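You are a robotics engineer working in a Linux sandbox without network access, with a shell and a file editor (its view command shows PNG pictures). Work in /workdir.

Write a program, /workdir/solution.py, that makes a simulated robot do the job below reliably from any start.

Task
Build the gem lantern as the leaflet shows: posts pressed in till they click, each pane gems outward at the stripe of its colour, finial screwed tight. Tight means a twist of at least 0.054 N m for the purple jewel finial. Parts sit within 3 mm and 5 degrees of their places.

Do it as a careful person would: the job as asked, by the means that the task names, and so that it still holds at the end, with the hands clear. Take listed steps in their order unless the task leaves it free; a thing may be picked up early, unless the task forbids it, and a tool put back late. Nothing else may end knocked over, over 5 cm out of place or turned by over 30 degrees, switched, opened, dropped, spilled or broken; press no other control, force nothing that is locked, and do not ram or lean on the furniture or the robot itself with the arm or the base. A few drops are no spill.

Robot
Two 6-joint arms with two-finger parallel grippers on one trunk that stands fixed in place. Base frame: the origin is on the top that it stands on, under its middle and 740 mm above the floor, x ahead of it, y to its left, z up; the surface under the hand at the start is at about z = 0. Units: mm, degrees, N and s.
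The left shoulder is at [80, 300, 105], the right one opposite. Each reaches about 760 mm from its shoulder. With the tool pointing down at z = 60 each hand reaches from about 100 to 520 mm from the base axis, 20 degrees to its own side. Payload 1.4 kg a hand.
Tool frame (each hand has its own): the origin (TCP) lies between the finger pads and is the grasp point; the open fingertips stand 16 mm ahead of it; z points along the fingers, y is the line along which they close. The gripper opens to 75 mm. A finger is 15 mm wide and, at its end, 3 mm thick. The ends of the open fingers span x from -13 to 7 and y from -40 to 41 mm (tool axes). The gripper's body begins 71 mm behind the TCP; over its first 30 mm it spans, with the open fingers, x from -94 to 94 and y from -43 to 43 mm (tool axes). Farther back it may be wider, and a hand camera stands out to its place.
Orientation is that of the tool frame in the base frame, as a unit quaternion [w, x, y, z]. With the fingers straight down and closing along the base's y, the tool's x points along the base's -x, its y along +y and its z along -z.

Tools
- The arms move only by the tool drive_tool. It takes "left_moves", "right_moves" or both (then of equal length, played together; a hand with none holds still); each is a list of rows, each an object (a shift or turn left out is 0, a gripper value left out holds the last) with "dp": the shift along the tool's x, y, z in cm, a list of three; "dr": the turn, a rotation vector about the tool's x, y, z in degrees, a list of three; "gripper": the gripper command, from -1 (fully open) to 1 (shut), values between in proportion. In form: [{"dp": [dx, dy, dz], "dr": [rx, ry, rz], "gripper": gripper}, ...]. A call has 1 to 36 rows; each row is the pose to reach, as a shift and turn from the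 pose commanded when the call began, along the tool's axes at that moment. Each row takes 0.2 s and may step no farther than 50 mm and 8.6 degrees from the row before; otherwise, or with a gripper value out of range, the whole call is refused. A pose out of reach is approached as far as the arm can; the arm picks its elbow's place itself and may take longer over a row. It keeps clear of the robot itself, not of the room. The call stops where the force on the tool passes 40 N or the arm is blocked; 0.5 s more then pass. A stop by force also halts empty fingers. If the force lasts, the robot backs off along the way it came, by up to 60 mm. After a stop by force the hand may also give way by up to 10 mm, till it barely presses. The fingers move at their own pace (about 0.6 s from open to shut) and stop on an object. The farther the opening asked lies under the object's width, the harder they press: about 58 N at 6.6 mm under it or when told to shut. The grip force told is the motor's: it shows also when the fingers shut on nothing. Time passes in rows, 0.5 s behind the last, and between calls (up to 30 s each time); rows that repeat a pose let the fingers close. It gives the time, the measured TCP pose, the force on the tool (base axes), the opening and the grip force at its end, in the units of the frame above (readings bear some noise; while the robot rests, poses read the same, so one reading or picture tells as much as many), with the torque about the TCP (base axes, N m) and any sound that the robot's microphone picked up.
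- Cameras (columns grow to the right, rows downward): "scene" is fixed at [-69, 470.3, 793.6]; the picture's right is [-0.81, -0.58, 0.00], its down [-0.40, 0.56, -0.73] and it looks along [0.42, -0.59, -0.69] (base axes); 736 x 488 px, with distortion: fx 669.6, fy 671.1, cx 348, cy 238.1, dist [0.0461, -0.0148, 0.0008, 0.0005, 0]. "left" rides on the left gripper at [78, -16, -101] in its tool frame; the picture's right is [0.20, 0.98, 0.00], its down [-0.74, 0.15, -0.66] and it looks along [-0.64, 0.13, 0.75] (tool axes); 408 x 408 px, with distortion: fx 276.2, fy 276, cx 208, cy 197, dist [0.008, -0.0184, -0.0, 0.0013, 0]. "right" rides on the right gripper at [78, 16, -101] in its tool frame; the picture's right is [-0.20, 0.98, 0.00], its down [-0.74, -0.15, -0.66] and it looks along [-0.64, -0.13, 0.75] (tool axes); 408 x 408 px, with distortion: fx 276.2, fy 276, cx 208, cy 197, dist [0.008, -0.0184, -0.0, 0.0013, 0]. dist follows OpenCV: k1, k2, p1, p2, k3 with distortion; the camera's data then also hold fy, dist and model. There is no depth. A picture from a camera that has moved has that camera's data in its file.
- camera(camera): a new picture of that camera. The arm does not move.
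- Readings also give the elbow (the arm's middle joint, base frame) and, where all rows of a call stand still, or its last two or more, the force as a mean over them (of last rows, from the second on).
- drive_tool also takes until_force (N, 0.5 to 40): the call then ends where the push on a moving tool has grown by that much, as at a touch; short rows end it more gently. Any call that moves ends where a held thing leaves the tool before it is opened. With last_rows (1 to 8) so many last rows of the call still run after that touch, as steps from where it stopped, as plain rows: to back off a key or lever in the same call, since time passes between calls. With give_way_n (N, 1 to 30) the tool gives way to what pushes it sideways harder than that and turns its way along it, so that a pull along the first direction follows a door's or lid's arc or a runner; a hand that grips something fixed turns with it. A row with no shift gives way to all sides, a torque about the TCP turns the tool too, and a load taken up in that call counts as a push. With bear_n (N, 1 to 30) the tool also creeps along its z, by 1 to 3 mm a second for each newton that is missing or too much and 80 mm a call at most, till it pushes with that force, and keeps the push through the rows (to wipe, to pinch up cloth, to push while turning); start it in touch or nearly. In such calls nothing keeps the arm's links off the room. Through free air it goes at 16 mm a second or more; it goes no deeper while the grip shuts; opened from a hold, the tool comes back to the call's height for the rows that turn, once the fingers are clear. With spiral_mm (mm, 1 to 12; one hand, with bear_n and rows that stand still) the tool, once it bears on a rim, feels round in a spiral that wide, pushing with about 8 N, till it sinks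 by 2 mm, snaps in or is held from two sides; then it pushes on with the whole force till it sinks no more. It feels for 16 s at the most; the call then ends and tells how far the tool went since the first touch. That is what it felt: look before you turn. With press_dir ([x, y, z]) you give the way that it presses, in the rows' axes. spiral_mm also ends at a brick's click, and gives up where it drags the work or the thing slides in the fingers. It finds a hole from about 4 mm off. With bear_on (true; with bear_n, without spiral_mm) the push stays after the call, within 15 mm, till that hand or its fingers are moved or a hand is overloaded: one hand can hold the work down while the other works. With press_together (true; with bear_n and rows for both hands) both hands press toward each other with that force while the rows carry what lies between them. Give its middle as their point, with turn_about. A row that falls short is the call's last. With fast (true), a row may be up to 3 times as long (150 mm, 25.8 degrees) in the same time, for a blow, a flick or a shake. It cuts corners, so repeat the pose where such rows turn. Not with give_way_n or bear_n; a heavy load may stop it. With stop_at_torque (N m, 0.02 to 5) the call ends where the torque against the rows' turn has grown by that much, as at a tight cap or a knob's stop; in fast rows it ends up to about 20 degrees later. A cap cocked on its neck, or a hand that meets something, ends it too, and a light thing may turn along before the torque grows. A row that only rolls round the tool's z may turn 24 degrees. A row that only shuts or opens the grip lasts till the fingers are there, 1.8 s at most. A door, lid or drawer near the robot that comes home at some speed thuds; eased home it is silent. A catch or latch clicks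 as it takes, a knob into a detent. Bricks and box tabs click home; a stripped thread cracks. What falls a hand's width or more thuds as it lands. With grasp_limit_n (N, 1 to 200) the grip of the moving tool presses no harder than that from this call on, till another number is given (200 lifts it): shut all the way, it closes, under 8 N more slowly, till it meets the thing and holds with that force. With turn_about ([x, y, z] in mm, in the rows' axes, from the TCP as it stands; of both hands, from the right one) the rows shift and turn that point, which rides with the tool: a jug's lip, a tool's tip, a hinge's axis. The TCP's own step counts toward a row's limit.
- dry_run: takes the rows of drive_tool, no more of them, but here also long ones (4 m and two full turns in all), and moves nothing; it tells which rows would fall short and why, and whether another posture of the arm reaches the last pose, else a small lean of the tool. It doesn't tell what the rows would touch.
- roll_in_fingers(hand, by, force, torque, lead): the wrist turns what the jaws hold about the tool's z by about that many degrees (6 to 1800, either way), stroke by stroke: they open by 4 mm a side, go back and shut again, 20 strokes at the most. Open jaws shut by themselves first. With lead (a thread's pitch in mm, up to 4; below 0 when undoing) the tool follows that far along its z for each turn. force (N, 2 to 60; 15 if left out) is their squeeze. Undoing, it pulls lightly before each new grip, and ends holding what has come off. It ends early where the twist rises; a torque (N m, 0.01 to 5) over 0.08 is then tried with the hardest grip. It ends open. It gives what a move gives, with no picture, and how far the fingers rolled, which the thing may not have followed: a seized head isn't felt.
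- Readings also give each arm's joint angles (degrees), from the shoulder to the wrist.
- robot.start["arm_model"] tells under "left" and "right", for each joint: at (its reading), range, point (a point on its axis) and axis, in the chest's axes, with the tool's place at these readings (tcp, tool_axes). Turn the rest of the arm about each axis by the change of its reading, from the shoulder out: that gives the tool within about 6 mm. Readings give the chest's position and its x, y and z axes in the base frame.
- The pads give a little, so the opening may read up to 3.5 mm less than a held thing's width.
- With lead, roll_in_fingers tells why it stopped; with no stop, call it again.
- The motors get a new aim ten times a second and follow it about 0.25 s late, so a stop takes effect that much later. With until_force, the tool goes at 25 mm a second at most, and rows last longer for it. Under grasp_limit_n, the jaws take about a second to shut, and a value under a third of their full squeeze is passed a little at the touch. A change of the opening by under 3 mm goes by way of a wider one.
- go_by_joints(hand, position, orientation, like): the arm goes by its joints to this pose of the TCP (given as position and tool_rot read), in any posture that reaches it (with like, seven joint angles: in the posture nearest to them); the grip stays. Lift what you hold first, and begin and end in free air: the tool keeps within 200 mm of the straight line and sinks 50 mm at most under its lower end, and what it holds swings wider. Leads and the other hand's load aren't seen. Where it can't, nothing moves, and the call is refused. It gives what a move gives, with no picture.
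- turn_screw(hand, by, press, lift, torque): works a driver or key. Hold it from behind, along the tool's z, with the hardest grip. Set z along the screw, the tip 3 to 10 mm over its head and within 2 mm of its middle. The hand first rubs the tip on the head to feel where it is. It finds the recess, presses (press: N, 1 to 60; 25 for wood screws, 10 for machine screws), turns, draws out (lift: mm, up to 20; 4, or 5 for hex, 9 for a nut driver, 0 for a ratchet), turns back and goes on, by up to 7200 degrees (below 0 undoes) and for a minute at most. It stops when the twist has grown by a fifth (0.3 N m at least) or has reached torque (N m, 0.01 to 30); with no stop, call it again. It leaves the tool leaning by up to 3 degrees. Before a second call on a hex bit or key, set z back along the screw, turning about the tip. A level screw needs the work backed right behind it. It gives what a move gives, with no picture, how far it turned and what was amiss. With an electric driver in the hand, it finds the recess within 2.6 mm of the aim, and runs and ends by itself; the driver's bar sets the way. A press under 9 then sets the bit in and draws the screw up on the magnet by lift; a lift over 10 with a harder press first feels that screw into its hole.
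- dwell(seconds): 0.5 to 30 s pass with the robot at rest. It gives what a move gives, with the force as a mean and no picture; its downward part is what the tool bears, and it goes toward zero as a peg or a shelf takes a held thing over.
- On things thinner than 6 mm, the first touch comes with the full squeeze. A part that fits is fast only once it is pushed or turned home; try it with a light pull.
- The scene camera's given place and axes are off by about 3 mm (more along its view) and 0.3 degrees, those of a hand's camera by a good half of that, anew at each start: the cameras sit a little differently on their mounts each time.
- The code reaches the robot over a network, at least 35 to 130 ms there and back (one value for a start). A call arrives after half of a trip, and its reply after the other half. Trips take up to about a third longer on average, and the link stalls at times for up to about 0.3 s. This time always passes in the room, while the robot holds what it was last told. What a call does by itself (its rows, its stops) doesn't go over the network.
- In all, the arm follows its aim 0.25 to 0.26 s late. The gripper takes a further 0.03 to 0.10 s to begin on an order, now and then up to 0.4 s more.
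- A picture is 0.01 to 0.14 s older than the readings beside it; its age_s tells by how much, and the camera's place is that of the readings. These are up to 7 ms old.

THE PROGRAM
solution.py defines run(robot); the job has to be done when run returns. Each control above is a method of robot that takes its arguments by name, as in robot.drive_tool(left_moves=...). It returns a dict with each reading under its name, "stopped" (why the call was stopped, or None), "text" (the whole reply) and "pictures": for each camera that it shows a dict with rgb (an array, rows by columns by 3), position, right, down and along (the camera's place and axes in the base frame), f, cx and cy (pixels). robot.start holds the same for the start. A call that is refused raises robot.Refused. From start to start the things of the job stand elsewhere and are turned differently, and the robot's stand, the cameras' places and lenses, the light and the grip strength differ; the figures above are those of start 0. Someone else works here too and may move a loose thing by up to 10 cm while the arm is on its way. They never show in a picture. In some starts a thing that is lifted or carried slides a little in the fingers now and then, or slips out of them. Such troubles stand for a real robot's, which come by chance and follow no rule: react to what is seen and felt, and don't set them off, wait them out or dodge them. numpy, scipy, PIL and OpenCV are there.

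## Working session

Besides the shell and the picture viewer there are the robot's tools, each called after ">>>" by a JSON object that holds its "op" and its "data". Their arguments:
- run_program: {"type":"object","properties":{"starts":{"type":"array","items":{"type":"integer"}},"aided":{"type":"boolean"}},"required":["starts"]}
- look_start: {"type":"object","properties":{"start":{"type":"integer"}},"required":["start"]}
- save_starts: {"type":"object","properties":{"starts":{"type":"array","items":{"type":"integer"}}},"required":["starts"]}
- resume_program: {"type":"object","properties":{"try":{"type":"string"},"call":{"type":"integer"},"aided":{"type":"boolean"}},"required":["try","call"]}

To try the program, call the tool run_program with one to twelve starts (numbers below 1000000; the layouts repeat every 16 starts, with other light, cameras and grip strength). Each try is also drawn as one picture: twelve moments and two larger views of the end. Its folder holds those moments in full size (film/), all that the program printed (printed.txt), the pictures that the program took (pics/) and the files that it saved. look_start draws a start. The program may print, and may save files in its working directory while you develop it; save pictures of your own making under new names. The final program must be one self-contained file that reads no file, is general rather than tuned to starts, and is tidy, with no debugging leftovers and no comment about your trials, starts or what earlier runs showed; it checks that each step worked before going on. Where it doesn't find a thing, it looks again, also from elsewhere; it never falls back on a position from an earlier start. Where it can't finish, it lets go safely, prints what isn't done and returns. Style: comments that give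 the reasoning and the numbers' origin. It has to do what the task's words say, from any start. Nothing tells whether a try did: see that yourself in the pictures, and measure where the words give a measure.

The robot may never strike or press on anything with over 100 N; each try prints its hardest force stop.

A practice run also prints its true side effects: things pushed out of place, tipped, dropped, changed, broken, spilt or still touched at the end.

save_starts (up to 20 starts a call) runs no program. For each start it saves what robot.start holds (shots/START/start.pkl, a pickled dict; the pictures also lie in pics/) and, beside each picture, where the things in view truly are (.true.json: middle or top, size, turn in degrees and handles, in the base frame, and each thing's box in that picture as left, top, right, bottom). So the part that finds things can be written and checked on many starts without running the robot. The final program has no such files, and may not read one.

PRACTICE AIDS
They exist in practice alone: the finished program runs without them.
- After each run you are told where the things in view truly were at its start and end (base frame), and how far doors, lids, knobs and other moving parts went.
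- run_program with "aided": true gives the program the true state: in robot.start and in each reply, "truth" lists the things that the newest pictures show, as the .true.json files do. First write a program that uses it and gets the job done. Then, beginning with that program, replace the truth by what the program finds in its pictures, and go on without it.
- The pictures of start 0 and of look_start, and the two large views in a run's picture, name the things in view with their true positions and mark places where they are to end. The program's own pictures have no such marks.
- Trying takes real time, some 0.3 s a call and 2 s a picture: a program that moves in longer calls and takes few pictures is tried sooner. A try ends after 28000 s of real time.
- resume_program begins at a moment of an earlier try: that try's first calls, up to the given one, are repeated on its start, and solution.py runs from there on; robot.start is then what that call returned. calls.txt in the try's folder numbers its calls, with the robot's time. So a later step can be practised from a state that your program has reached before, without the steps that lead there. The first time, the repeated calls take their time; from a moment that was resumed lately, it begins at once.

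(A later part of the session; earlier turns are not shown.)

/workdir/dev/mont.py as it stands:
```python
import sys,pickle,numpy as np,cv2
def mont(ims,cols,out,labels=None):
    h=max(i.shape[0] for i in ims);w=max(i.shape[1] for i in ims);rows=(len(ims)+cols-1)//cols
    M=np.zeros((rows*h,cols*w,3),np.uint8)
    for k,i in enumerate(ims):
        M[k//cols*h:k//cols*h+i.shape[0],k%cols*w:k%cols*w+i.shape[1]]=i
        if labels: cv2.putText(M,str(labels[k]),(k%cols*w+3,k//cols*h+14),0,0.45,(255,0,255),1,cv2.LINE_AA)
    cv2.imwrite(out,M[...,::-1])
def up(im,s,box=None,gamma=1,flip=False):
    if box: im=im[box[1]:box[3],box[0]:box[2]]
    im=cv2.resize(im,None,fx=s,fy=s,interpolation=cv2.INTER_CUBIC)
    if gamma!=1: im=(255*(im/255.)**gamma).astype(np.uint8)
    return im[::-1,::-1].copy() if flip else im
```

```bash
cd /workdir; cat src/60_arm.py src/50_room.py
```

```text
# ---------------------------------------------------------------- moving an arm

class Stuck(Exception):
    """A step could not be done."""


class Lost(Exception):
    """A part is not where it was believed to be."""

    def __init__(self, part):
        super().__init__(f"lost the {part.name}")
        self.part = part


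# N m per degree, from pressing a fingertip on the plinth: a stiff shoulder and a soft wrist.
JOINT_STIFFNESS = np.radians([400, 400, 400, 10, 10, 10])
MM_PER_DEGREE = np.array([7, 7, 6, 4, 3, 2.5])  # roughly how far each joint moves the hand
CALL_ROWS, ROW_MM, ROW_DEGREES = 36, 32.0, 7.5  # drive_tool allows 36 rows of 50 mm and 8.6 degrees


def eased(count):
    """Fractions of the way for `count` rows that start and end slowly."""
    return (1 - np.cos(np.linspace(0, np.pi, count + 1)[1:])) / 2


def joint_path(corners):
    """Joint angles through some corners, about 9 mm of the hand's way apart, and that way."""
    corners = np.array(corners)
    run = np.r_[0, np.cumsum(norm(np.diff(corners, axis=0) * MM_PER_DEGREE) + 1e-6)]
    along = np.linspace(0, run[-1], int(run[-1] / 9) + 3)
    return np.stack([np.interp(along, run, column) for column in corners.T], 1), along


def raised(joints, by):
    """A posture with the hand higher up, by about 5 mm for each unit, within the joints' ranges."""
    return np.clip(joints - by * np.array([0, 0.8, 0.1, 0.3, 0, 0]), *(JOINT_RANGE + [3, -3]).T)


def detours(start, goal):
    """Corners of random ways, for a hand that is hemmed in from above as well."""
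    chance = np.random.default_rng(0)
    for _ in range(150):
        corners = [start, (start + goal) / 2, goal] + chance.normal(0, [12, 5, 8, 8, 3, 3], (3, 6))
        yield raised(corners, chance.uniform(0, [[8], [30], [8]]))


class Arm:
    """Moves one hand to true poses, by way of the errors that the world has learned."""

    def __init__(self, world, hand):
        self.world, self.hand = world, hand
        self.aim = world.told[hand]  # the commanded pose, from which rows count
        self.heard = ""

    def pose(self):
        return self.world.tool(self.hand)

    def width(self):
        return self.world.width[self.hand]

    def load(self):
        return next((part for part in self.world.parts if part.hand == self.hand), None)

    def force(self):
        reply = self.world.reply
        force = reply.get(self.hand + "_mean force", reply[self.hand + "_contact_force"])
        return self.world.pose(self.world.stand)[:3, :3] @ force

    def drive(self, aims, width=None, touching=False, **options):
        """Sends commanded poses as rows; returns why it was stopped, if it was.

        In free air the command is taken to be where the hand came to rest, so that the next move
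        also makes up for what friction held back. While touching, the two differ on purpose.
        """
        stopped = None
        for first in range(0, len(aims), CALL_ROWS):
            steps = inv(self.aim) @ np.array(aims[first:first + CALL_ROWS])
            rows = [{"dp": (at(step) / 10).tolist(), "dr": rotvec(step).tolist()} for step in steps]
            if width is not None:
                rows[0]["gripper"] = float(np.clip(1 - 2 * width / FULL_OPEN, -1, 1))
            try:
                reply = self.world.robot.drive_tool(**{self.hand + "_moves": rows}, **options)
            except self.world.robot.Refused as refusal:
                raise Stuck(f"a move was refused: {refusal}") from None
            self.world.hear(reply)
            self.heard += str(reply.get("heard", ""))
            stopped = reply["stopped"]
            self.aim = self.aim @ steps[-1]
            # Close to the robot's body, the controller may end a move early without calling it a stop.
            short = norm(at(self.aim) - at(self.world.told[self.hand])) > 10
            if short and not touching and "out of reach" in reply["text"]:
                stopped = "out of reach"
            if stopped:
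                break
        self.world.moved(self.hand, touching)
        if stopped or not touching:
            self.relax()
        if self.load() and self.width() < self.load().grip.width * 0.6:
            raise Lost(self.load())
        if stopped and not touching:
            raise Stuck(f"the {self.hand} hand was stopped on its way")
        return stopped

    def relax(self):
        self.aim = self.world.told[self.hand]

    def grip(self, width, squeeze=None, touching=False, rows=3):
        options = {} if squeeze is None else {"grasp_limit_n": squeeze}
        self.drive([self.aim] * rows, width, touching, **options)

    def set_down(self):
        """Lowers the held part straight down until it touches something."""
        part = self.load()
        height = carry(self.world.pose(part), part.shape.corners)[:, 2].min()
        self.drive(self.rows_to(shift(-height * UP) @ self.aim, 5), touching=True, until_force=8)

    def aim_for(self, pose, force=(0, 0, 0), point=None):
        """The command that puts the tool at a true pose while it exerts a force at a point."""
        joints = self.world.joints_for(self.hand, pose)
        if joint_room(joints) < -1:
            raise Stuck(f"the {self.hand} hand can't reach {at(pose).round()}")
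        frames = self.world.links(self.hand, joints)
        point = at(pose) if point is None else point
        mirror = -SIDE[self.hand]
        axes = ((2, mirror), (1, 1), (1, 1), (1, 1), (0, mirror), (2, mirror))
        effort = [sign * frame[:3, axis] @ np.cross(point - at(frame), force) / 1000
                  for frame, (axis, sign) in zip(frames, axes)]
        return forward(self.hand, joints + effort / JOINT_STIFFNESS)

    def reachable(self, pose):
        """The pose, tipped outward about the fingertips as far as it takes to get that high."""
        tip = carry(pose, [0, 0, 2 * PAD])
        axis = unit(np.cross(tip - at(self.world.links(self.hand)[0]), UP))
        for angle in range(0, 40, 2):
            tipped = pivot(tip, turn(axis * angle)) @ pose
            if joint_room(self.world.joints_for(self.hand, tipped)) > 0.5:
                return tipped
        return pose

    def rows_to(self, goal, step, start=None):
        """Commands along a straight line, about `step` mm a row at the most."""
        start = self.aim if start is None else start
        way, spin = at(goal) - at(start), rotvec(goal @ inv(start))
        count = int(max(norm(way) / step, norm(spin) / ROW_DEGREES) * np.pi / 2) + 1
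        return [shift(way * t) @ pivot(at(start), turn(spin * t)) @ start for t in eased(count)]

    def line(self, pose, step=18.0, width=None, touching=False, **options):
        """Moves straight to a pose and rests there for two rows, for a steady picture and force."""
        rows = self.rows_to(self.aim_for(pose), step)
        return self.drive(rows + rows[-1:] * 2, width, touching, **options)

    def settle(self, pose, point=(0, 0, 0), within=0.35):
        """Repeats a move in free air until friction leaves a point of the tool close enough."""
        for _ in range(4):
            self.line(pose)
            if norm(carry(self.pose(), point) - carry(pose, point)) < within:
                break

    def low_ways(self, start, goal):
        """Corners of ways that only lift the hand over a stretch, the lowest first."""
        stations = np.linspace(0, 1, 5)
        poses = self.world.links(self.hand, start + np.outer(stations, goal - start))[-1]
        ways = []
        for lift in (15, 30, 50, 75, 105, 140):
            corners = self.world.joints_for(
                self.hand, np.array([self.reachable(shift(UP * lift) @ pose) for pose in poses]))
            for first, last in itertools.combinations_with_replacement(range(5), 2):
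                if joint_room(corners[[first, last]]).min() > 0:
                    ways.append((lift * (1 + stations[last] - stations[first]), corners[[first, last]]))
        return [corners for _, corners in sorted(ways, key=lambda way: way[0])]

    def ways(self, start, goal):
        """Corners of ever higher ways. A load goes low and level, where a fall does least harm."""
        yield []
        if self.load():
            yield from self.low_ways(start, goal)
        for by in (5, 10, 16, 24, 34):
            yield [raised((start + goal) / 2, by)]
            yield [raised(start, by), raised(goal, by)]
        for by in (0, 12):
            yield [raised(start, by), np.r_[start[0], TUCKED[1:]], np.r_[goal[0], TUCKED[1:]],
                   raised(goal, by)]
        yield [TUCKED]

    def route(self, goal, width):
        """The first way through joint space that keeps well clear, else the best free one, else None."""
        start = self.world.joints[self.hand]
        obstacles = Obstacles(self.world, self.hand)
        part = self.load()
        outline = outline_balls(part.shape) if part else None

        def gaps(path):
            gap = obstacles.hand_gaps(path, width)
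            if part:
                poses = self.world.links(self.hand, path)[-1] @ inv(self.world.grasp(part))
                gap = np.c_[gap, obstacles.gaps(poses, outline)]
            return gap

        first, last = gaps(np.array([start, goal]))
        best = -np.inf, None
        last_resort = itertools.takewhile(lambda _: best[1] is None, detours(start, goal))
        for vias in itertools.chain(self.ways(start, goal), last_resort) if last.min() > 0 else []:
            path, along = joint_path([start, *vias, goal])
            gap = gaps(path)
            # 20 mm from each thing, unless the way has to begin or end nearer to that one.
            wanted = np.minimum(np.add.outer(along / 12, first), np.add.outer(along[::-1] / 12, last))
            spare = (gap - np.minimum(wanted - 2, 20)).min()
            if spare > best[0] and (gap >= np.minimum(np.minimum(first, last) - 4, 3)).all():
                best = spare, path
            if spare >= 0:
                break
        return best[1]

    def travel(self, goal, width=None):
        """Goes through free air to a true pose or to joint angles."""
        if np.ndim(goal) == 2:
            goal = inverse(self.hand, self.aim_for(goal))
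        path = self.route(goal, max(self.width(), width or 0))
        if path is None:
            raise Stuck(f"the {self.hand} hand finds no clear way")
        self.follow(path, width)

    def follow(self, path, width=None):
        """Plays a way through joint space as rows that speed up and slow down gently."""
        poses = forward(self.hand, path)
        steps = inv(poses[:-1]) @ poses[1:]
        rows = np.r_[0, np.cumsum(np.max([norm(at(steps)) / ROW_MM, norm(rotvec(steps)) / ROW_DEGREES,
                                          np.abs(np.diff(path, axis=0)).max(1) / 10], 0) + 1e-6)]
        speeds = np.r_[0.3, 0.65, np.ones(max(int(rows[-1]) - 1, 0)), 0.7, 0.4, 0.15]
        marks = np.cumsum(speeds) / speeds.sum() * rows[-1]
        aims = list(forward(self.hand, np.stack([np.interp(marks, rows, c) for c in path.T], 1)))
        self.drive(aims + aims[-1:] * 2, width)

    def park(self, heading=ASIDE):
        joints = parked(self.world, self.hand, heading)
        if np.abs(self.world.joints[self.hand] - joints).max() > 3:
            self.travel(joints)


# ---------------------------------------------------------------- keeping clear

FULL_OPEN = 75.0
TUCKED = np.array([0.0, -40, 95, 70, 90, 0])  # hand high and drawn back
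LOOKOUT = np.array([25.0, -10, 95, 85, 90, 0])  # hand 200 mm high, its camera on the table's middle
ASIDE = -30.0  # heading of an arm that is out of the way
PAD = 8.0  # the pads bear this far ahead of the TCP, halfway to the fingertips


def hold(point, yaw, pitch):
    """Tool poses with the pads at a point: yawed, and leaning forward from straight down."""
    return shift(point) @ yawed(yaw) @ about(1, 180.0 - np.asarray(pitch)) @ shift(0, 0, -PAD)


def parked(world, hand, heading=ASIDE):
    """Joint angles of the tucked arm, swung as far toward a heading as the side wall allows."""
    for angle in np.linspace(heading, 0, 7):
        joints = np.r_[angle, TUCKED[1:]]
        if min(at(frame)[1] for frame in world.links(hand, joints)) > WALL_Y + 115:
            break
    return joints


def hand_balls(hand, width):
    """The gripper, wrist and camera as rows of x, y, z and radius in the tool's frame."""
    corners = finger_corners(1)[1::4]
    balls = []
    for z in (16, 10, 3, -5, -14, -23, -32, -42, -52, -62, -71):
        back, thick = (np.interp(-z, -corners[:, 2], corners[:, k]) for k in (0, 1))
        xs = np.linspace(back, 7, int((7 - back) / 9) + 2)
        outline = [(x, thick) for x in xs] + [(x, y) for x in (back, 7) for y in (0, thick / 2)]
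        balls += [(x, side * (width / 2 + y), z, 0) for x, y in outline for side in (-1, 1)]
    # The body's rear edge gets 6 mm extra: it swings that far when a held part sits 3 degrees askew.
    balls += [(x, y, -80, 14 + 6 * (x < -80)) for x in np.linspace(-84, -3, 5) for y in (-32, -11, 11, 32)]
    balls += [(-44, 0, z, r) for z, r in ((-110, 40), (-140, 34), (-170, 40))]
    balls += [(x, -SIDE[hand] * (x + 44) / 8, -112, 8) for x in range(-10, 75, 12)]
    balls += [(86, -SIDE[hand] * 18, -111, 21)]
    return np.array(balls, float)


def outline_balls(shape):
    """A held part as points along its edges."""
    points = np.vstack([shape.corners, shape.point[::4]])
    points = np.unique(points.round(), axis=0)
    points = points[np.unique((points / 5).round(), axis=0, return_index=True)[1]]
    return np.c_[points, np.zeros(len(points))]


POST_BOX = block((-9, 9), (-9, 9), (0, POST_HEIGHT), "black")
ARM_BASE = lathe(8, [(48, -105), (48, 40)], "robot")
KEEP_OUT = lathe(16, [(90, -105), (90, -10), (48, 40)], "robot")  # the controller's margin round it
# By dry_run, the controller also keeps the hands 27 mm from this box in each arm's mounting plate.
PLATE_BOX, PLATE_MARGIN = ([58, 205, 0], [70, 395, 33]), 27.0
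# Household things stand beyond the board's left end; the arms stay above them.
ROOM = [block((-170, 380), (430, 680), (0, 110), "room"),
        block((-900, 900), (WALL_Y - 500, WALL_Y), (0, 1500), "room"),
        block((WALL_X, WALL_X + 500), (-900, 1500), (0, 1500), "room")]
FOREARM_BALLS = np.array([[0, 0, 0, 50.0], [-55, 0, 14, 45], [0, 0, FOREARM / 2, 40]])
WRIST_BALLS = np.array([[0, 0, 0, 45.0], [-35, 0, WRIST_LINK, 42],
                        *([-72, y, WRIST_LINK + z, 16] for y in (-20, 20) for z in (-20, 20))])


class Obstacles:
    """What one hand must not touch, as the world is believed to be now."""

    def __init__(self, world, hand, ignore=(), other_parked=False):
        self.world, self.hand = world, hand
        solids = [(solid, np.eye(4)) for solid in BOARD.solids + ROOM]
        solids += [(ARM_BASE, world.links(side)[0]) for side in HANDS]
        for part in world.known():
            if part not in ignore and (part.base or part).hand != hand:
                own = {"post": [POST_BOX], "plinth": PLINTH.solids[:1]}.get(part.kind, part.shape.solids)
                solids += [(solid, world.pose(part)) for solid in own]
        for part in world.parts:
            if part.hint:  # a lost part may have come to rest anywhere round there, also on top of things
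                corners = carry(world.place(part.hint), part.shape.corners)
                spans = np.c_[corners.min(0) - 50, corners.max(0) + [50, 50, 20]]
                solids.append((block(*spans, "room"), np.eye(4)))
        frames = world.links(OTHER[hand], parked(world, OTHER[hand]) if other_parked else None)
        for shape, pose in [*zip(LINK_MASKS[1:], frames[1:]), (WRIST_MASK, frames[-1]),
                            (PALM_MASK, frames[-1]), (PALM_MASK, frames[-1] @ shift(0, 0, 65))]:
            solids += [(solid, pose) for solid in shape.solids]
        self.solids = []
        for solid, pose in solids:
            corners = carry(pose, solid.corners)
            self.solids.append((solid.planes @ inv(pose), corners.min(0), corners.max(0)))

    def gaps(self, poses, balls, enough=40.0):
        """How far some balls are (up to `enough`): a row for each pose, a column for each thing."""
        points, radii = carry(poses, balls[:, :3]), balls[:, 3]
        low, high = (points - radii[:, None]).min(1), (points + radii[:, None]).max(1)
        gaps = np.full((len(self.solids), len(poses)), enough)
        for gap, (planes, box_low, box_high) in zip(gaps, self.solids):
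            gap[:] = np.maximum(box_low - high, low - box_high).max(1)
            near = gap < enough
            if near.any():
                distance = (points[near] @ planes[:, :3].T + planes[:, 3]).max(2) - radii
                gap[near] = np.maximum(gap[near], distance.min(1))
        return np.minimum(np.c_[gaps.T, low[:, 2]], enough)

    def hand_gaps(self, joints, width):
        """The same for hand and arm, at rows of joint angles.

        The hand's gaps to the robot itself are added. They count threefold, being known much better.
        """
        frames = self.world.links(self.hand, joints)
        balls = hand_balls(self.hand, width)
        gaps = np.min([self.gaps(frames[-1], balls), self.gaps(frames[3], WRIST_BALLS),
                       self.gaps(frames[2], FOREARM_BALLS)], 0)
        balls = balls[balls[:, 2] > -120]
        foot, upper_arm, forearm = (carry(inv(frame) @ frames[-1], balls[:, :3]) for frame in frames[:3])
        as_read = carry(forward(self.hand, joints), balls[:, :3])
        as_read[..., 1] = np.abs(as_read[..., 1])
        own = [(foot @ KEEP_OUT.planes[:, :3].T + KEEP_OUT.planes[:, 3]).max(2),
               norm(as_read - np.clip(as_read, *PLATE_BOX)) - PLATE_MARGIN]
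        for local, length, girth in ((upper_arm, UPPER_ARM, 38), (forearm, FOREARM - 60, 40)):
            local[..., 2] -= np.clip(local[..., 2], 0, length)
            own.append(norm(local) - girth)
        return np.c_[gaps, 3 * (own - balls[:, 3]).min(2).T]
```

```bash
cd /workdir; sed -n 1020,1150p runs/059_start401/out.txt | cut -c1-220
```

```text
365 R pick>settle>line 3  t677 [ 353. -503.   37.] F [ 0.8 -0.6 -0.6] tz 0.01 w 41.8 g0  
366 R pick>settle>line 3  t679 [ 353.2 -501.8   37.5] F [-0.1 -0.6 -0.8] tz 0.01 w 41.8 g0  
367 R pick>grip 6 grasp_limit_n=20 t682 [ 352.7 -501.2   37.9] F [-0.1 -0.1 -0.3] tz 0.03 w 25.2 g17  
368 R lift>bring 10  t684 [ 352.2 -501.3   64.8] F [ 0.3 -0.  -0.6] tz -0.01 w 25.2 g17  
   TRUE purple jewel finial [  46. -294.   52.] 127.0 1
369 R seat_finial>hover>travel>follow 13  t688 [ 369.3 -298.5  192.9] F [ 0.1 -0.3 -0.9] tz 0.01 w 25.2 g17  
   TRUE purple jewel finial [ 61. -95. 181.] 119.0 3
! TESTDROP finial 0.55 [ 58.4 -94.3 166.1] r[ 5.5 -0.1  4.8]
370 R seat_finial>hover>travel>grip 3  t690 [ 369.6 -298.2  193.7] F [-0.9 -0.1 -1.2] tz 0.01 w 39.0 g0  heard: thud
   TRUE purple jewel finial [ 59. -95.  25.] 118.0 0
371 R seat_finial>hover>travel>grip 6  t693 [ 369.1 -298.3  193.5] F [ 0.1 -0.1  0.1] tz -0.03 w 0.1 g0  
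372 R back_off>grip 3  t695 [ 369.1 -298.6  193.5] F [0.1 0.  0.1] tz 0.00 w 41.6 g0  
373 R back_off>line 9  t697 [ 370.  -299.1  237.7] F [-1.4  0.4 -1.5] tz -0.02 w 41.6 g0  
! Lost the finial; looking for it
374 PIC scene check_loose_parts>check_plinth>look
       board 0.92  dcam [-0.1 -0.1  0. ] 
       roof 0.96 [ -0.6   0.5 125.7] r[  0.   -0.2 179.8] sd[0.3 0.2 0.2 0.1 0.1 0.2] dcam [ 0.2 -0.   0.1] 
375 R check_loose_parts>find>confirm>close_ups>look_at>follow 11  t700 [ 264.8 -221.3  281. ] F [-0.5 -0.2 -0.7] tz 0.00 w 74.7 g0  
376 PIC right check_loose_parts>find>confirm>close_ups>look_at>look
       board 0.97  dcam [-0.2  0.   0.2] 
       roof 0.93 [ -0.4   0.3 125.5] r[ -0.   -0.  179.7] sd[0.3 0.2 0.2 0.1 0.1 0.2] dcam [0.  0.2 0.1] 
       finial 0.18 [ -0.5   0.3 179.5] r[-0.  -0.  59.7] sd[2. 2. 2. 2. 2. 5.] dcam [0. 0. 0.] 
       finial 0.19 [ -0.5   0.3 179.5] r[-0.  -0.  59.7] sd[2.3 2.3 2.3 2.3 2.3 5.1] dcam [0. 0. 0.] 
       finial 0.25 [ -0.5   0.3 179.5] r[-0.  -0.  59.7] sd[6.3 6.3 2.5 2.8 2.8 9.4] dcam [0. 0. 0.] 
377 R check_loose_parts>find>sightings>sightings_in>sweep>park>travel>follow 13  t704 [ 222.2 -393.1  323. ] F [ 0.2 -0.2  0.7] tz -0.01 w 74.7 g0  
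378 PIC scene check_loose_parts>find>sightings>sightings_in>sweep
     fits finial [ 61.2 -96.   25. ] [(9.7, 0.81, 68), (9.3, 0.99, 99), (9.3, 1.0, 9)]
379 R check_loose_parts>find>sightings>sightings_in>sweep>park>travel>follow 14  t708 [ 215.5 -194.7  323.4] F [ 0.1 -0.4 -0.1] tz 0.01 w 74.7 g0  
380 L check_loose_parts>find>sightings>sightings_in>sweep>park>travel>follow 14  t711 [213.5 192.9 322.6] F [ 0.1  0.3 -0.5] tz 0.03 w 16.2 g0  
381 PIC scene check_loose_parts>find>sightings>sightings_in>sweep
     fits finial [ 61.2 -96.   25. ] [(21.2, 0.81, 73), (21.2, 0.79, 73), (21.1, 0.81, 75)]
382 L check_loose_parts>find>examine>close_ups>look_at>park>travel>follow 14  t716 [222.1 393.4 322.2] F [-0.6  0.4 -0.5] tz 0.00 w 16.2 g0  
383 R check_loose_parts>find>examine>close_ups>look_at>follow 33  t723 [ 377.  -350.2  105.5] F [-1.5  0.9 -0.1] tz 0.02 w 74.7 g0  
384 PIC right check_loose_parts>find>examine>close_ups>look_at>look
       plinth 1.00 [-0.8 -0.3 33. ] r[ 0.   0.  -0.3] sd[0.2 0.2 0.  0.  0.  0.1] dcam [ 0.4 -1.1  0.1] 
       board 0.80  dcam [ 0.3  0.8 -0. ] 
     fits finial [ 59.4 -95.4  22.8] [(37.5, 0.84, 1), (37.4, 0.87, 1), (33.0, 0.67, 77)]
385 R check_loose_parts>find>examine>close_ups>look_at>follow 29  t731 [ 369.3 -352.   104.6] F [-1.3  0.5 -0.2] tz -0.01 w 74.7 g0  
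386 PIC right check_loose_parts>find>examine>close_ups>look_at>look
       plinth 0.85 [-0.6  0.  33. ] r[ 0.   0.  -0.1] sd[0.2 0.1 0.  0.  0.  0.1] dcam [-0.3 -1.1  0.1] 
       plinth 0.85 [-0.8  1.3 33. ] r[0. 0. 0.] sd[0.5 0.6 0.  0.  0.  0.3] dcam [ 0.  -0.4 -0. ] 
       plinth 0.85 [-1.   1.9 33. ] r[0. 0. 0.] sd[0.6 0.8 0.  0.  0.  0.3] dcam [ 0.1 -0.  -0.1] 
       board 0.89  dcam [-0.3 -0.6 -0.3] 
       roof 0.82 [ -0.5   0.3 125.7] r[  0.   -0.  179.8] sd[0.2 0.2 0.2 0.1 0.1 0.1] dcam [ 0.1  0.  -0.1] 
       roof 0.82 [ -0.6   0.5 125.8] r[  0.1   0.1 179.7] sd[0.9 1.2 0.9 0.8 0.3 0.9] dcam [ 0. -0. -0.] 
       roof 0.82 [ -1.1   2.6 125.6] r[   0.2    0.  -179.6] sd[4.4 4.3 1.2 1.2 0.6 4.4] dcam [-0. -0.  0.] 
EXAMINED finial True [ 79.1 -93.9  17. ] r[ -54.8   -4.1 -175.9] [ 58.9 -94.2   9.3] r[ 1.2 -1.5  7.7]
CK 386
PLAN finial [('right', 2.4, 40)]
387 R pick>travel>follow 7  t735 [ 363.5 -307.8   64.7] F [ 0.5 -0.2  0.1] tz 0.00 w 48.1 g0  
388 PIC right pick>sight>misses>look
       plinth 0.92 [-0.6  0.1 33. ] r[ 0.   0.  -0.1] sd[0.1 0.1 0.  0.  0.  0.1] dcam [-0.1 -1.  -0.2] 
       board 0.90  dcam [-0.6 -0.2 -0.6] 
       finial 0.86 [ 59.2 -96.7   9.5] r[0.5 1.7 5.8] sd[0.2 0.4 0.3 0.6 0.4 0.6] dcam [ 0.  0. -0.] 
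       finial 0.85 [ 59.2 -96.9   9.5] r[0.4 1.8 5.6] sd[0.2 0.5 0.3 0.6 0.4 0.6] dcam [ 0.  0. -0.] 
       finial 0.85 [ 59.1 -97.1   9.6] r[0.5 1.9 5.5] sd[0.2 0.5 0.3 0.6 0.4 0.6] dcam [ 0.  0. -0.] 
389 R pick>line 3  t737 [ 365.2 -308.7   64.8] F [ 1.2 -0.7  0.5] tz 0.01 w 41.7 g0  
390 R pick>line 7 until_force=12 t739 [ 364.3 -306.1   42.3] F [ 0.2 -2.5  0.7] tz 0.08 w 41.7 g0 STOP stopped in row 6 (right hand): the force on the tool changed by as much as was asked; the commanded pose now lies on 
391 PIC right pick>sight>misses>look
       plinth 0.91 [-0.6  0.1 33. ] r[ 0.   0.  -0.1] sd[0.1 0.1 0.  0.  0.  0.1] dcam [-0.5 -1.1  0.1] 
       board 0.95  dcam [-0.8  0.1 -0.8] 
       finial 0.81 [ 59.3 -96.5   9.3] r[0.4 1.7 5.5] sd[0.2 0.3 0.1 0.4 0.3 0.4] dcam [0.1 0.1 0. ] 
       finial 0.80 [ 59.2 -96.8   9.3] r[0.3 1.7 5.3] sd[0.3 0.5 0.2 0.5 0.4 0.6] dcam [ 0. -0.  0.] 
       finial 0.81 [ 59.3 -96.7   9.2] r[0.1 1.6 5.6] sd[0.3 0.5 0.2 0.6 0.4 0.7] dcam [-0. -0.  0.] 
392 R pick>line 4 until_force=22 t741 [ 364.3 -305.9   40.9] F [-1.2 -9.4 12. ] tz 0.37 w 41.7 g0  
393 PIC right pick>sight>misses>look
       plinth 0.91 [-0.6  0.2 33. ] r[ 0.   0.  -0.1] sd[0.1 0.1 0.  0.  0.  0.1] dcam [-0.9 -1.1  1. ] 
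       board 0.95  dcam [-0.5  0.1 -0.9] 
       finial 0.79 [ 59.2 -96.6   9.2] r[0.4 1.8 5.6] sd[0.1 0.3 0.1 0.3 0.2 0.4] dcam [-0.  0.  0.] 
       finial 0.81 [ 59.2 -97.1   9.3] r[0.2 2.  5.8] sd[0.3 0.5 0.2 0.5 0.4 0.6] dcam [ 0.  0. -0.] 
       finial 0.80 [ 59.1 -97.3   9.3] r[0.3 2.1 7.2] sd[0.3 0.5 0.2 0.6 0.4 0.7] dcam [ 0.  0. -0.] 
394 R pick>settle>line 3  t742 [ 363.4 -304.7   40. ] F [ -1.5 -10.3  12.5] tz 0.39 w 41.7 g0  
395 R pick>settle>line 3  t744 [ 363.8 -304.4   39.5] F [  0.9 -10.9  17.5] tz 0.36 w 41.6 g0  
396 R pick>settle>line 3  t745 [ 362.7 -304.4   37.7] F [-0.7 -8.5 19.6] tz 0.38 w 41.7 g0  
   TRUE black lantern roof [ -1.   0. 158.] 90.0 2
397 R pick>settle>line 3  t746 [ 363.6 -305.6   37.8] F [  0.7 -10.8  22.4] tz 0.37 w 41.6 g0  
   TRUE black lantern roof [ -1.  -2. 161.] 90.0 6
398 R pick>grip 6 grasp_limit_n=20 t750 [ 363.9 -323.9   25.5] F [-1.7 -3.   8.4] tz 0.02 w 0.2 g28  
   TRUE blue gem pane [45.  2. 82.] 90.0 0
   TRUE green gem pane [ -1. -44.  82.] 0.0 0
   TRUE black lantern roof [-16. -71. 145.] 150.0 65
   TRUE purple jewel finial [ 59. -89.  25.] 126.0 0
   TRUE black lantern plinth [ 0.  2. 21.] -90.0 0
399 R back_off>grip 3  t752 [ 380.5 -326.9   26.9] F [ 2.  -3.2  9. ] tz 0.05 w 41.1 g0  
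   TRUE blue gem pane [44.  3. 82.] 90.0 0
   TRUE green gem pane [ -2. -43.  82.] 0.0 0
   TRUE black lantern roof [-25. -77. 140.] 171.0 84
   TRUE black lantern plinth [-2.  2. 21.] -90.0 0
400 R back_off>line 9  t754 [ 373.  -325.5   60.4] F [ 0.4 -0.2 -1. ] tz 0.01 w 41.6 g0  
   TRUE black lantern roof [-117. -267.   27.] 81.0 145
! Lost the finial; looking for it
401 PIC scene check_loose_parts>check_plinth>look
   TRUE battery candle [-2.  2. 54.] -129.0 0
   TRUE yellow gem pane [-2. 48. 82.] 180.0 0
   TRUE red gem pane [-48.   2.  82.] -90.0 1
       plinth 0.88 [-0.7  0.2 33. ] r[ 0.   0.  -0.1] sd[0.1 0.1 0.  0.  0.  0.1] dcam [ 0.5 -0.3  0. ] 
       plinth 0.97 [-1.9  2.9 33. ] r[ 0.  0. -1.] sd[0.6 0.7 0.  0.  0.  0.6] dcam [ 0.1 -0.3 -0.1] 
       plinth 0.97 [-1.9  4.5 33. ] r[ 0.   0.  -0.5] sd[0.7 1.  0.  0.  0.  0.8] dcam [-0. -0. -0.] 
       board 0.91  dcam [-0.1 -0.7 -0.4] 
       roof 0.25 [ -0.6   0.3 125.7] r[ -0.   -0.  179.8] sd[0.2 0.2 0.2 0.1 0.1 0.1] dcam [0. 0. 0.] 
       roof 0.29 [ -0.6   0.3 125.7] r[ -0.   -0.  179.8] sd[1.2 1.2 1.2 1.2 1.2 1.2] dcam [0. 0. 0.] 
       roof 0.46 [ -0.6   0.3 125.7] r[ -0.   -0.  179.8] sd[6.  6.  1.5 2.  2.  8. ] dcam [0. 0. 0.] 
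402 R check_loose_parts>find>confirm>close_ups>look_at>follow 30  t761 [ 378.6 -317.8  120.2] F [-1.3  0.5 -0.1] tz 0.04 w 74.5 g0  
403 PIC right check_loose_parts>find>confirm>close_ups>look_at>look
       board 0.88  dcam [ 0.4 -1.9  0. ] 
       roof 0.24 [ -0.6   0.2 125.7] r[  0.   -0.  179.8] sd[0.2 0.2 0.2 0.1 0.1 0.1] dcam [0. 0. 0.] 
       roof 0.81 [ -1.2   3.8 125.5] r[ -0.2   0.2 179.9] sd[0.5 0.4 1.2 1.2 1.2 0.4] dcam [ 0.  -0.1 -0. ] 
       roof 0.47 [ -0.6   0.2 125.7] r[  0.   -0.  179.8] sd[6.  6.  1.5 2.  2.  8. ] dcam [0. 0. 0.] 
       finial 0.90 [ 60.3 -92.3   7. ] r[-0.5  5.1 12.8] sd[0.4 0.4 1.1 0.7 0.7 0.7] dcam [-0. -0.  0.] 
404 R check_loose_parts>find>confirm>close_ups>look_at>follow 20  t766 [ 332.9 -333.5  107.7] F [1.1 0.  0.3] tz 0.00 w 74.5 g0  
405 PIC right check_loose_parts>find>confirm>close_ups>look_at>look
       plinth 1.00 [-0.7  0.2 33. ] r[ 0.   0.  -0.1] sd[0.1 0.1 0.  0.  0.  0.1] dcam [-0.9 -1.9 -0.2] 
       board 0.32  dcam [0. 0. 0.] 
       finial 0.82 [ 61.2 -92.8   7.7] r[-0.8  4.7 13.7] sd[0.3 0.3 0.2 0.5 0.6 0.5] dcam [ 0.1  0.5 -0.4] 
       finial 0.90 [ 62.2 -92.2   7.6] r[-0.2  1.7 13.6] sd[0.6 0.6 0.6 0.7 0.7 0.8] dcam [-0.1 -0.   0. ] 
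       finial 0.89 [ 63.7 -91.    6.7] r[-1.4  0.8 15.3] sd[0.8 0.7 0.7 0.7 0.8 0.9] dcam [-0. -0.  0.] 
CK 405
PLAN finial [('right', 4.1, 50)]
406 R pick>travel>follow 13  t775 [ 366.3 -299.7   65.8] F [-0.8  0.8  0.2] tz 0.01 w 41.7 g0  
407 PIC right pick>sight>misses>look
       plinth 0.90 [-0.9  0.4 33. ] r[ 0.   0.  -0.1] sd[0.1 0.1 0.  0.  0.  0.1] dcam [-0.2 -1.2  0. ] 
       plinth 0.92 [-0.5  2.9 33. ] r[0.  0.  0.5] sd[0.6 0.7 0.  0.  0.  0.5] dcam [ 0.3 -0.4  0.4] 
       plinth 0.93 [-0.3  4.1 33. ] r[0.  0.  0.2] sd[0.7 0.9 0.  0.  0.  0.6] dcam [0.4 0.1 0.4] 
       board 0.88  dcam [ 0.2  0.9 -0.5] 
       finial 0.84 [ 60.4 -92.2   8.7] r[-0.2  3.9 14.3] sd[0.2 0.2 0.1 0.4 0.3 0.4] dcam [ 0.2  0.  -0.1] 
       finial 0.88 [ 60.1 -91.1   8.6] r[ 0.3  1.5 15.2] sd[0.3 0.4 0.2 0.5 0.4 0.5] dcam [-0. -0.  0.] 
       finial 0.87 [ 60.1 -91.1   8.7] r[ 0.4  1.2 15.3] sd[0.3 0.6 0.2 0.6 0.4 0.6] dcam [ 0.  0. -0.] 
408 R pick>line 3  t777 [ 365.8 -301.3   64. ] F [-1.8  1.4 -0.5] tz 0.00 w 41.7 g0  
409 R pick>line 7 until_force=12 t779 [ 364.7 -302.4   35.5] F [ 0.4 -0.5  0.9] tz 0.02 w 41.7 g0  
410 PIC right pick>sight>misses>look
       plinth 0.58 [-0.9  0.6 33. ] r[ 0.  0. -0.] sd[0.1 0.1 0.  0.  0.  0.1] dcam [-0.5 -3.1  1.1] 
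```

```bash
cd /workdir; for s in 402 403 405; do echo == $s; grep -n -E 'TRUE purple|EXAMINED|^CK|PLAN' runs/059_start$s/out.txt | tail -14 | cut -c1-200; done; cat dev/t91.py; cat dev/t90.py
```

```text
== 402
1003:CK 372
1004:PLAN finial [('right', 3.6, 70)]
1021:   TRUE purple jewel finial [ -28. -225.   48.] -115.0 90
1023:   TRUE purple jewel finial [  28. -125.  147.] 148.0 55
1026:   TRUE purple jewel finial [ 100. -120.   22.] 136.0 73
1061:EXAMINED finial True [ 114.6 -115.3   19.1] r[ -53.8  -13.4 -167.3] [ 115.3 -115.2   17.6] r[ -53.   -14.5 -170.2]
1062:CK 397
1063:PLAN finial []
1071:CK 398
1072:PLAN finial []
1080:CK 399
1081:PLAN finial []
1089:CK 400
1090:PLAN finial []
== 403
1171:PLAN finial [('right', 3.6, 60)]
1191:   TRUE purple jewel finial [ 17. 243.  22.] -92.0 90
1193:   TRUE purple jewel finial [ 17. 244.  51.] -92.0 90
1195:   TRUE purple jewel finial [ 24.  68. 201.] 68.0 51
1198:   TRUE purple jewel finial [-12. 226.  22.] -180.0 90
1225:EXAMINED finial True [-29.4 215.5  16.2] r[50.  21.1 18.8] [-11.  242.2  23. ] r[  0.1 -57.2 -76.8]
1226:CK 463
1227:PLAN finial []
1236:CK 464
1237:PLAN finial []
1246:CK 465
1247:PLAN finial []
1256:CK 466
1257:PLAN finial []
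== 405
1018:CK 365
1019:PLAN finial [('right', 3.7, 60)]
1037:   TRUE purple jewel finial [  10. -282.   49.] 144.0 90
1039:   TRUE purple jewel finial [ 35. -60. 194.] 168.0 24
1042:   TRUE purple jewel finial [  69. -170.   22.] -171.0 90
1074:EXAMINED finial True [  72.9 -185.5   21.6] r[-8.2 56.7 83.3] [  71.6 -186.2   23. ] r[-8.1 56.7 84.9]
1075:CK 388
1076:PLAN finial []
1089:CK 389
1090:PLAN finial []
1103:CK 390
1104:PLAN finial []
1117:CK 391
1118:PLAN finial []
from lib import *
R=load_run('057_start1031')
for n,name,kw,r in R['log']:
    if name!='camera' and n>=358: print(n,np.delete(r['left_joint angles'],2),[l for l in r['text'].split('\n') if 'left joints allow' in l or 'reach' in l])
print(JOINT_RANGE.tolist(),TUCKED)
w,p=world_at(R,388)
print(w.joints['left'],parked(w,'left',ASIDE))
ob=Obstacles(w,'left');g=ob.hand_gaps(np.array([w.joints['left'],parked(w,'left',ASIDE)]),42);print(g)
print([(q.name,at(w.pose(q))) for q in w.known()]);print({k:w.state[w.slot['left',k]] for k in w.PRIORS})
import glob,sys,numpy as np
from PIL import Image
from mont import mont
d='/workdir/runs/'+sys.argv[1]+'/pics/'
fs=[f for f in sorted(glob.glob(d+'*.png'),key=lambda g:int(g.split('/')[-1].split('_')[0])) if int(sys.argv[2])<=int(f.split('/')[-1].split('_')[0])<=int(sys.argv[3]) and 'scene' not in f]
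mont([np.array(Image.open(f).convert('RGB').rotate(180)) for f in fs],4,'/workdir/tmp/b.png',[f.split('/')[-1] for f in fs])
```

```bash
cd /workdir; cat src/40_world.py
```

```text
# ---------------------------------------------------------------- what is where

class Part:
    """A loose piece. Its pose is kept relative to the board, a hand, or the part it stands on."""

    def __init__(self, name, kind, shape):
        self.name, self.kind, self.shape = name, kind, shape
        self.anchor = None
        self.hand = None
        self.grip = None
        self.base = None
        self.built = False
        self.fast = False  # its catch or thread has taken, so it must not be lifted again
        self.hint = None  # while it is lost: the spot at which to look first
        self.confirmed = False  # it was taken for lost, but other views found it at its hint
        self.failed = []  # moves that got stuck


View = collections.namedtuple("View", "picture camera scene")


class World:
    """A Kalman filter over the errors of arms and cameras and over the places of the parts.

    The readings are some degrees off, mostly by constant joint offsets. Every picture that shows
    the board refines these errors; parts are then measured in the same picture.
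    """

    # Standard deviations: mm and degrees for poses, degrees for joints. They cover what the robot's
    # description gives: hands 2 to 6 degrees off, and cameras about 3 mm and 0.3 degrees.
    PRIORS = {"foot": [25, 25, 8, 0.8, 0.8, 0.5], "offset": [0.5, 1, 1.5, 4, 2, 3],
              "sag": [0, 0.3, 0.5, 0.5, 0.6, 0], "play": [0.1, 0.04, 0.04, 0.08, 0.08, 0.08],
              "mount": [1.5, 1.5, 2.5, 0.25, 0.25, 0.25]}
    SCENE_PRIOR = [6, 6, 8, 0.5, 0.5, 0.5]

    def __init__(self, robot):
        self.robot = robot
        self.plinth = Part("plinth", "plinth", PLINTH)
        self.candle = Part("candle", "candle", CANDLE)
        self.posts = [Part(f"post {k + 1}", "post", POST) for k in range(4)]
        self.panes = {c: Part(c + " pane", "pane", pane_shape(c)) for c in STRIPE_YAW}
        self.roof = Part("roof", "roof", ROOF)
        self.finial = Part("finial", "finial", FINIAL)
        self.leaflet = Part("leaflet", "leaflet", LEAFLET)
        self.stand = Part("stand", "stand", STAND)  # its frame is the robot's base frame
        self.kit = [self.plinth, self.candle, *self.posts, *self.panes.values(), self.roof, self.finial]
        self.parts = [*self.kit, self.leaflet, self.stand]
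        names = ["scene", *itertools.product(HANDS, self.PRIORS), *self.parts]
        self.slot = {name: np.arange(6 * k, 6 * k + 6) for k, name in enumerate(names)}
        self.state = np.zeros(6 * len(names))
        self.spread = np.zeros((len(self.state),) * 2)
        self.told, self.joints, self.width, self.mount = {}, {}, {}, {}
        self.reply = None
        self.plinth_gone = False
        self.plinth_hidden = False  # from the scene camera, wherever the arms are
        self.fitness = 0.0  # of the last match: about 1 for a good one, 0 by chance
        self.hear(robot.start)
        # Until the board is seen, the robot is taken to be as near to the side wall as it can stand.
        self.put(self.stand, shift(-300, WALL_Y + 420, 0), np.zeros(6))
        self._reset("scene", self.SCENE_PRIOR)
        for hand in HANDS:
            self.mount[hand] = inv(self.told[hand]) @ Picture(hand, robot.start["pictures"][hand]).told
            for name, sigma in self.PRIORS.items():
                self._reset((hand, name), sigma)
            # However far the hand is turned from its reading, its tip is only millimetres off.
            rates = self._rates(lambda state, hand=hand: self.tool(hand, state),
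                                self._arm_slots(hand), at(self.told[hand]))[:3]
            gain = self.spread @ rates.T
            self.spread -= gain @ np.linalg.solve(rates @ gain + 9.0**2 * np.eye(3), gain.T)

    def hear(self, reply):
        """Takes in the readings of a reply."""
        self.reply = reply
        for hand in HANDS:
            w, x, y, z = reply[hand + "_tool_rot"]
            self.told[hand] = shift(reply[hand + "_position"])
            self.told[hand][:3, :3] = Rotation.from_quat([x, y, z, w]).as_matrix()
            # Joint readings are rounded to 0.1 degrees (0.7 mm at the hand); poses are finer.
            rounded, fine = np.delete(reply[hand + "_joint angles"], 2), inverse(hand, self.told[hand])
            self.joints[hand] = fine if np.abs(fine - rounded).max() < 2 else rounded
            self.width[hand] = reply[hand + "_width"]

    def _reset(self, name, sigma):
        slot = self.slot[name]
        self.state[slot] = self.spread[slot, :] = self.spread[:, slot] = 0
        self.loosen(name, sigma)

    def belief(self):
        """A copy of the estimates, to return to after trying a guess."""
        return self.state.copy(), self.spread.copy(), self.stand.anchor, self.plinth.anchor

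    def return_to(self, belief):
        self.state, self.spread = belief[0].copy(), belief[1].copy()
        self.stand.anchor, self.plinth.anchor = belief[2:]

    def loosen(self, name, sigma):
        """Admits that something may have changed by about this much."""
        self.spread[self.slot[name], self.slot[name]] += np.square(sigma)

    def moved(self, hand, strained=False):
        """Joint play is new after each move; links also bend while the hand presses."""
        self._reset((hand, "play"), np.array(self.PRIORS["play"]) * (4 if strained else 1))
        self.loosen((hand, "offset"), [0.01] * 6)

    def _arm_slots(self, hand):
        return np.hstack([self.slot[hand, name] for name in self.PRIORS])

    def _joint_error(self, hand, joints, state):
        offset, sag, play = (state[self.slot[hand, name]] for name in ("offset", "sag", "play"))
        lean = np.zeros(np.shape(joints))
        lean[..., 1:4] = np.cumsum(joints[..., 1:4], -1)
        lean[..., 4] = joints[..., 4] - 90
        return offset + play + sag * np.sin(np.radians(lean))

    def _foot(self, hand, state):
        own = nudge(state[self.slot[hand, "foot"]])
        return self.pose(self.stand, state) @ pivot(ARM_FOOT * [1, SIDE[hand], 0], own)

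    def links(self, hand, joints=None, state=None):
        """True link frames at these joint readings."""
        state = self.state if state is None else state
        joints = self.joints[hand] if joints is None else np.asarray(joints, float)
        foot = self._foot(hand, state)
        return [foot @ frame
                for frame in link_frames(hand, joints + self._joint_error(hand, joints, state))]

    def tool(self, hand, state=None):
        return self.links(hand, None, state)[-1]

    def joints_for(self, hand, tool):
        """The joint readings at which the tool truly stands at a pose (or a stack of them)."""
        true = inverse(hand, inv(self._foot(hand, self.state)) @ tool)
        first = true - self._joint_error(hand, true, self.state)
        return true - self._joint_error(hand, first, self.state)

    def camera(self, picture, state=None):
        state = self.state if state is None else state
        if picture.camera == "scene":
            return self.pose(self.stand, state) @ picture.told @ nudge(state[self.slot["scene"]])
        hand = picture.camera
        return self.tool(hand, state) @ self.mount[hand] @ nudge(state[self.slot[hand, "mount"]])

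    def pose(self, part, state=None):
        """A part's pose in the board's frame; None stands for the board."""
        if part is None:
            return np.eye(4)
        state = self.state if state is None else state
        own = nudge(state[self.slot[part]])
        if part.hand:
            return self.tool(part.hand, state) @ own @ part.anchor
        return self.pose(part.base, state) @ pivot(at(part.anchor), own) @ part.anchor

    def place(self, spot):
        """The pose of a part that rests at a spot."""
        return self.pose(spot.base) @ spot.pose

    def grasp(self, part):
        """The tool's pose in the frame of the part that it holds."""
        return inv(self.pose(part)) @ self.tool(part.hand)

    def put(self, part, pose, sigma, base=None):
        """Believes a part to rest at a pose; sigma is along and about the axes of its base."""
        part.anchor, part.hand, part.base = inv(self.pose(base)) @ pose, None, base
        self._reset(part, sigma)

    def attach(self, part, hand, grasp, sigma):
        """Believes a part to be held; sigma is along and about the tool's axes."""
        part.anchor, part.hand, part.base = inv(grasp), hand, None
        self._reset(part, sigma)

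    def forget(self, part):
        """Gives up the belief about a part and about whatever stands on it."""
        part.anchor = part.hand = part.base = None
        for other in self.parts:
            if other.base is part:
                self.forget(other)

    def known(self):
        return [part for part in self.parts if part.anchor is not None]

    def _rates(self, pose_at, slots, centre):
        """How a pose moves (mm at the centre, degrees) for each unit of the state."""
        rates = np.zeros((6, len(self.state)))
        back = inv(pose_at(self.state))
        for index in slots:
            if self.spread[index, index] > 0:
                state = self.state.copy()
                state[index] += 0.01
                change = pose_at(state) @ back
                rates[:3, index] = (carry(change, centre) - centre) / 0.01
                rates[3:, index] = np.degrees(change[[2, 0, 1], [1, 2, 0]]) / 0.01
        return rates

    def scene(self, camera, without=None):
        """Shapes and poses of the board, the known parts, and the robot as it may hide them."""
        scene = [(BOARD, np.eye(4))]
        scene += [(part.shape, self.pose(part)) for part in self.known() if part is not without]
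        for hand in HANDS:
            frames = self.links(hand)
            scene += [(FINGER_MASK[side], frames[-1] @ shift(0, side * self.width[hand] / 2, 0))
                      for side in (-1, 1)] + [(PALM_MASK, frames[-1])]
            scene += list(zip(LINK_MASKS[:2] if hand == camera else LINK_MASKS, frames))
            if hand != camera:
                scene.append((WRIST_MASK, frames[-1]))
        return scene

    def measure(self, picture, part=None, least=0.55):
        """Matches a part (or the board) to a picture.

        Returns the share of its expected edges that were found, or None if too few are in view.
        The estimate changes only where that share is at least `least`: grain and shadows alone
        supply up to about half of the edges.
        """
        body = 0 if part is None else 1 + self.known().index(part)
        slots = [self.slot[self.stand],
                 self.slot["scene"] if picture.camera == "scene" else self._arm_slots(picture.camera)]
        link = part
        while link:
            slots += [self.slot[link]] + ([self._arm_slots(link.hand)] if link.hand else [])
            link = link.base
        prior = self.state.copy()
        for step in range(4):
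            camera = self.camera(picture)
            edges = Edges(picture, camera, self.scene(picture.camera), body)
            if edges.count < 12:
                self.state, self.fitness = prior, 0.0
                return None

            def seen(state, camera=camera):
                return camera @ inv(self.camera(picture, state)) @ self.pose(part, state)

            rates = self._rates(seen, np.unique(np.hstack(slots)), edges.centre)
            spread = rates @ self.spread @ rates.T
            mean = rates @ (prior - self.state)
            move = edges.best_move(mean, spread, wide=step == 0)
            information, pull = edges.evidence(move, 0.6)
            gain = self.spread @ rates.T @ np.linalg.inv(np.eye(6) + information @ spread)
            self.state = prior + gain @ (pull - information @ mean)
            if np.abs(edges.rate @ move).max() < 1.0:
                break
        share = edges.share(move)
        self.fitness = edges.merit(move, mean, spread) / edges.vote.sum()
        if share >= least:
            self.spread = self.spread - gain @ information @ rates @ self.spread
            self.spread = (self.spread + self.spread.T) / 2
        else:
            self.state = prior
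        return share

    def track(self, picture, part):
        """Like measure, for a resting part that may have been nudged, slightly or else by more."""
        before = self.belief()
        share = self.measure(picture, part)
        best, place = self.belief(), carry(self.pose(part), part.shape.middle)
        pushed = np.array([10, 10, 0, 0, 0, 5] if part is self.plinth else [6, 6, 1.5, 2, 2, 8])
        for sigma in (np.minimum(pushed, 1.2), pushed):
            if share is None or share > 0.9:
                break
            self.return_to(before)
            self.loosen(part, sigma)
            moved = self.measure(picture, part) or 0
            # A match farther off may be a neighbour that looks the same: posts stand 50 mm apart.
            near = norm(carry(self.pose(part), part.shape.middle) - place) < 22
            if near and moved >= max(share + 0.1, 0.65):
                share, best = moved, self.belief()
        self.return_to(best)
        return share

    def misses(self, hand, part, least):
        """Tracks a resting part in a hand's new picture; tells whether too few of its edges show.

        Glare can hide half of them, and does so again from the same place. So this never overrules
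        the close-ups that have confirmed the part; then the fingers tell whether it is there.
        """
        share = self.track(self.look(hand), part)
        return share is not None and share < least and not part.confirmed

    def track_load(self, picture, part):
        """Like measure, for a held part that may have slid in the fingers.

        Its long edges fit anywhere along a slide, so each length is tried by itself. One picture
        hardly tells a slide from a sideways shift; downward and outward is by far the likelier.
        """
        way = unit((UP - self.tool(part.hand)[2, :3]) * [1, 0, 1])
        guesses = [(0, [0.2, 0.1, 0.2, 0.1, 0.3, 0.1], 0), (0, [4, 0.2, 6, 0.4, 5, 0.5], 0.25)]
        guesses += [(slide, [slide / 8, 0.1, 1.2, 0.1, 1.5, 0.1], 0.04 if slide > 0 else 0.12)
                    for slide in (-3, 3, 6, 9, 12)]
        before, outcomes = self.belief(), []
        for slide, sigma, handicap in guesses:
            self.return_to(before)
            self.state[self.slot[part][:3]] += slide * way
            self.loosen(part, sigma)
            self.measure(picture, part)
            outcomes.append((self.fitness - handicap, self.belief()))
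        self.return_to(max(outcomes, key=lambda outcome: outcome[0])[1])

    def snap(self, camera):
        """A new picture."""
        picture = Picture(camera, self.robot.camera(camera=camera)["pictures"][camera])
        if camera == "scene":
            self.loosen("scene", [0.2, 0.2, 0.2, 0.01, 0.01, 0.01])
        return picture

    def look(self, camera):
        """A new picture, with the camera's place corrected by the plinth and the board in it."""
        picture = self.snap(camera)
        share = None if camera == "scene" and self.plinth_hidden else self.track(picture, self.plinth)
        if share is not None:
            self.plinth_gone = share < 0.45
        self.measure(picture)
        if self.roof.built:
            self.track(picture, self.roof)
        return picture

    def view(self, picture, without=None):
        """A picture with its camera's pose and what it should show, to be used later on."""
        return View(picture, self.camera(picture), self.scene(picture.camera, without))
```

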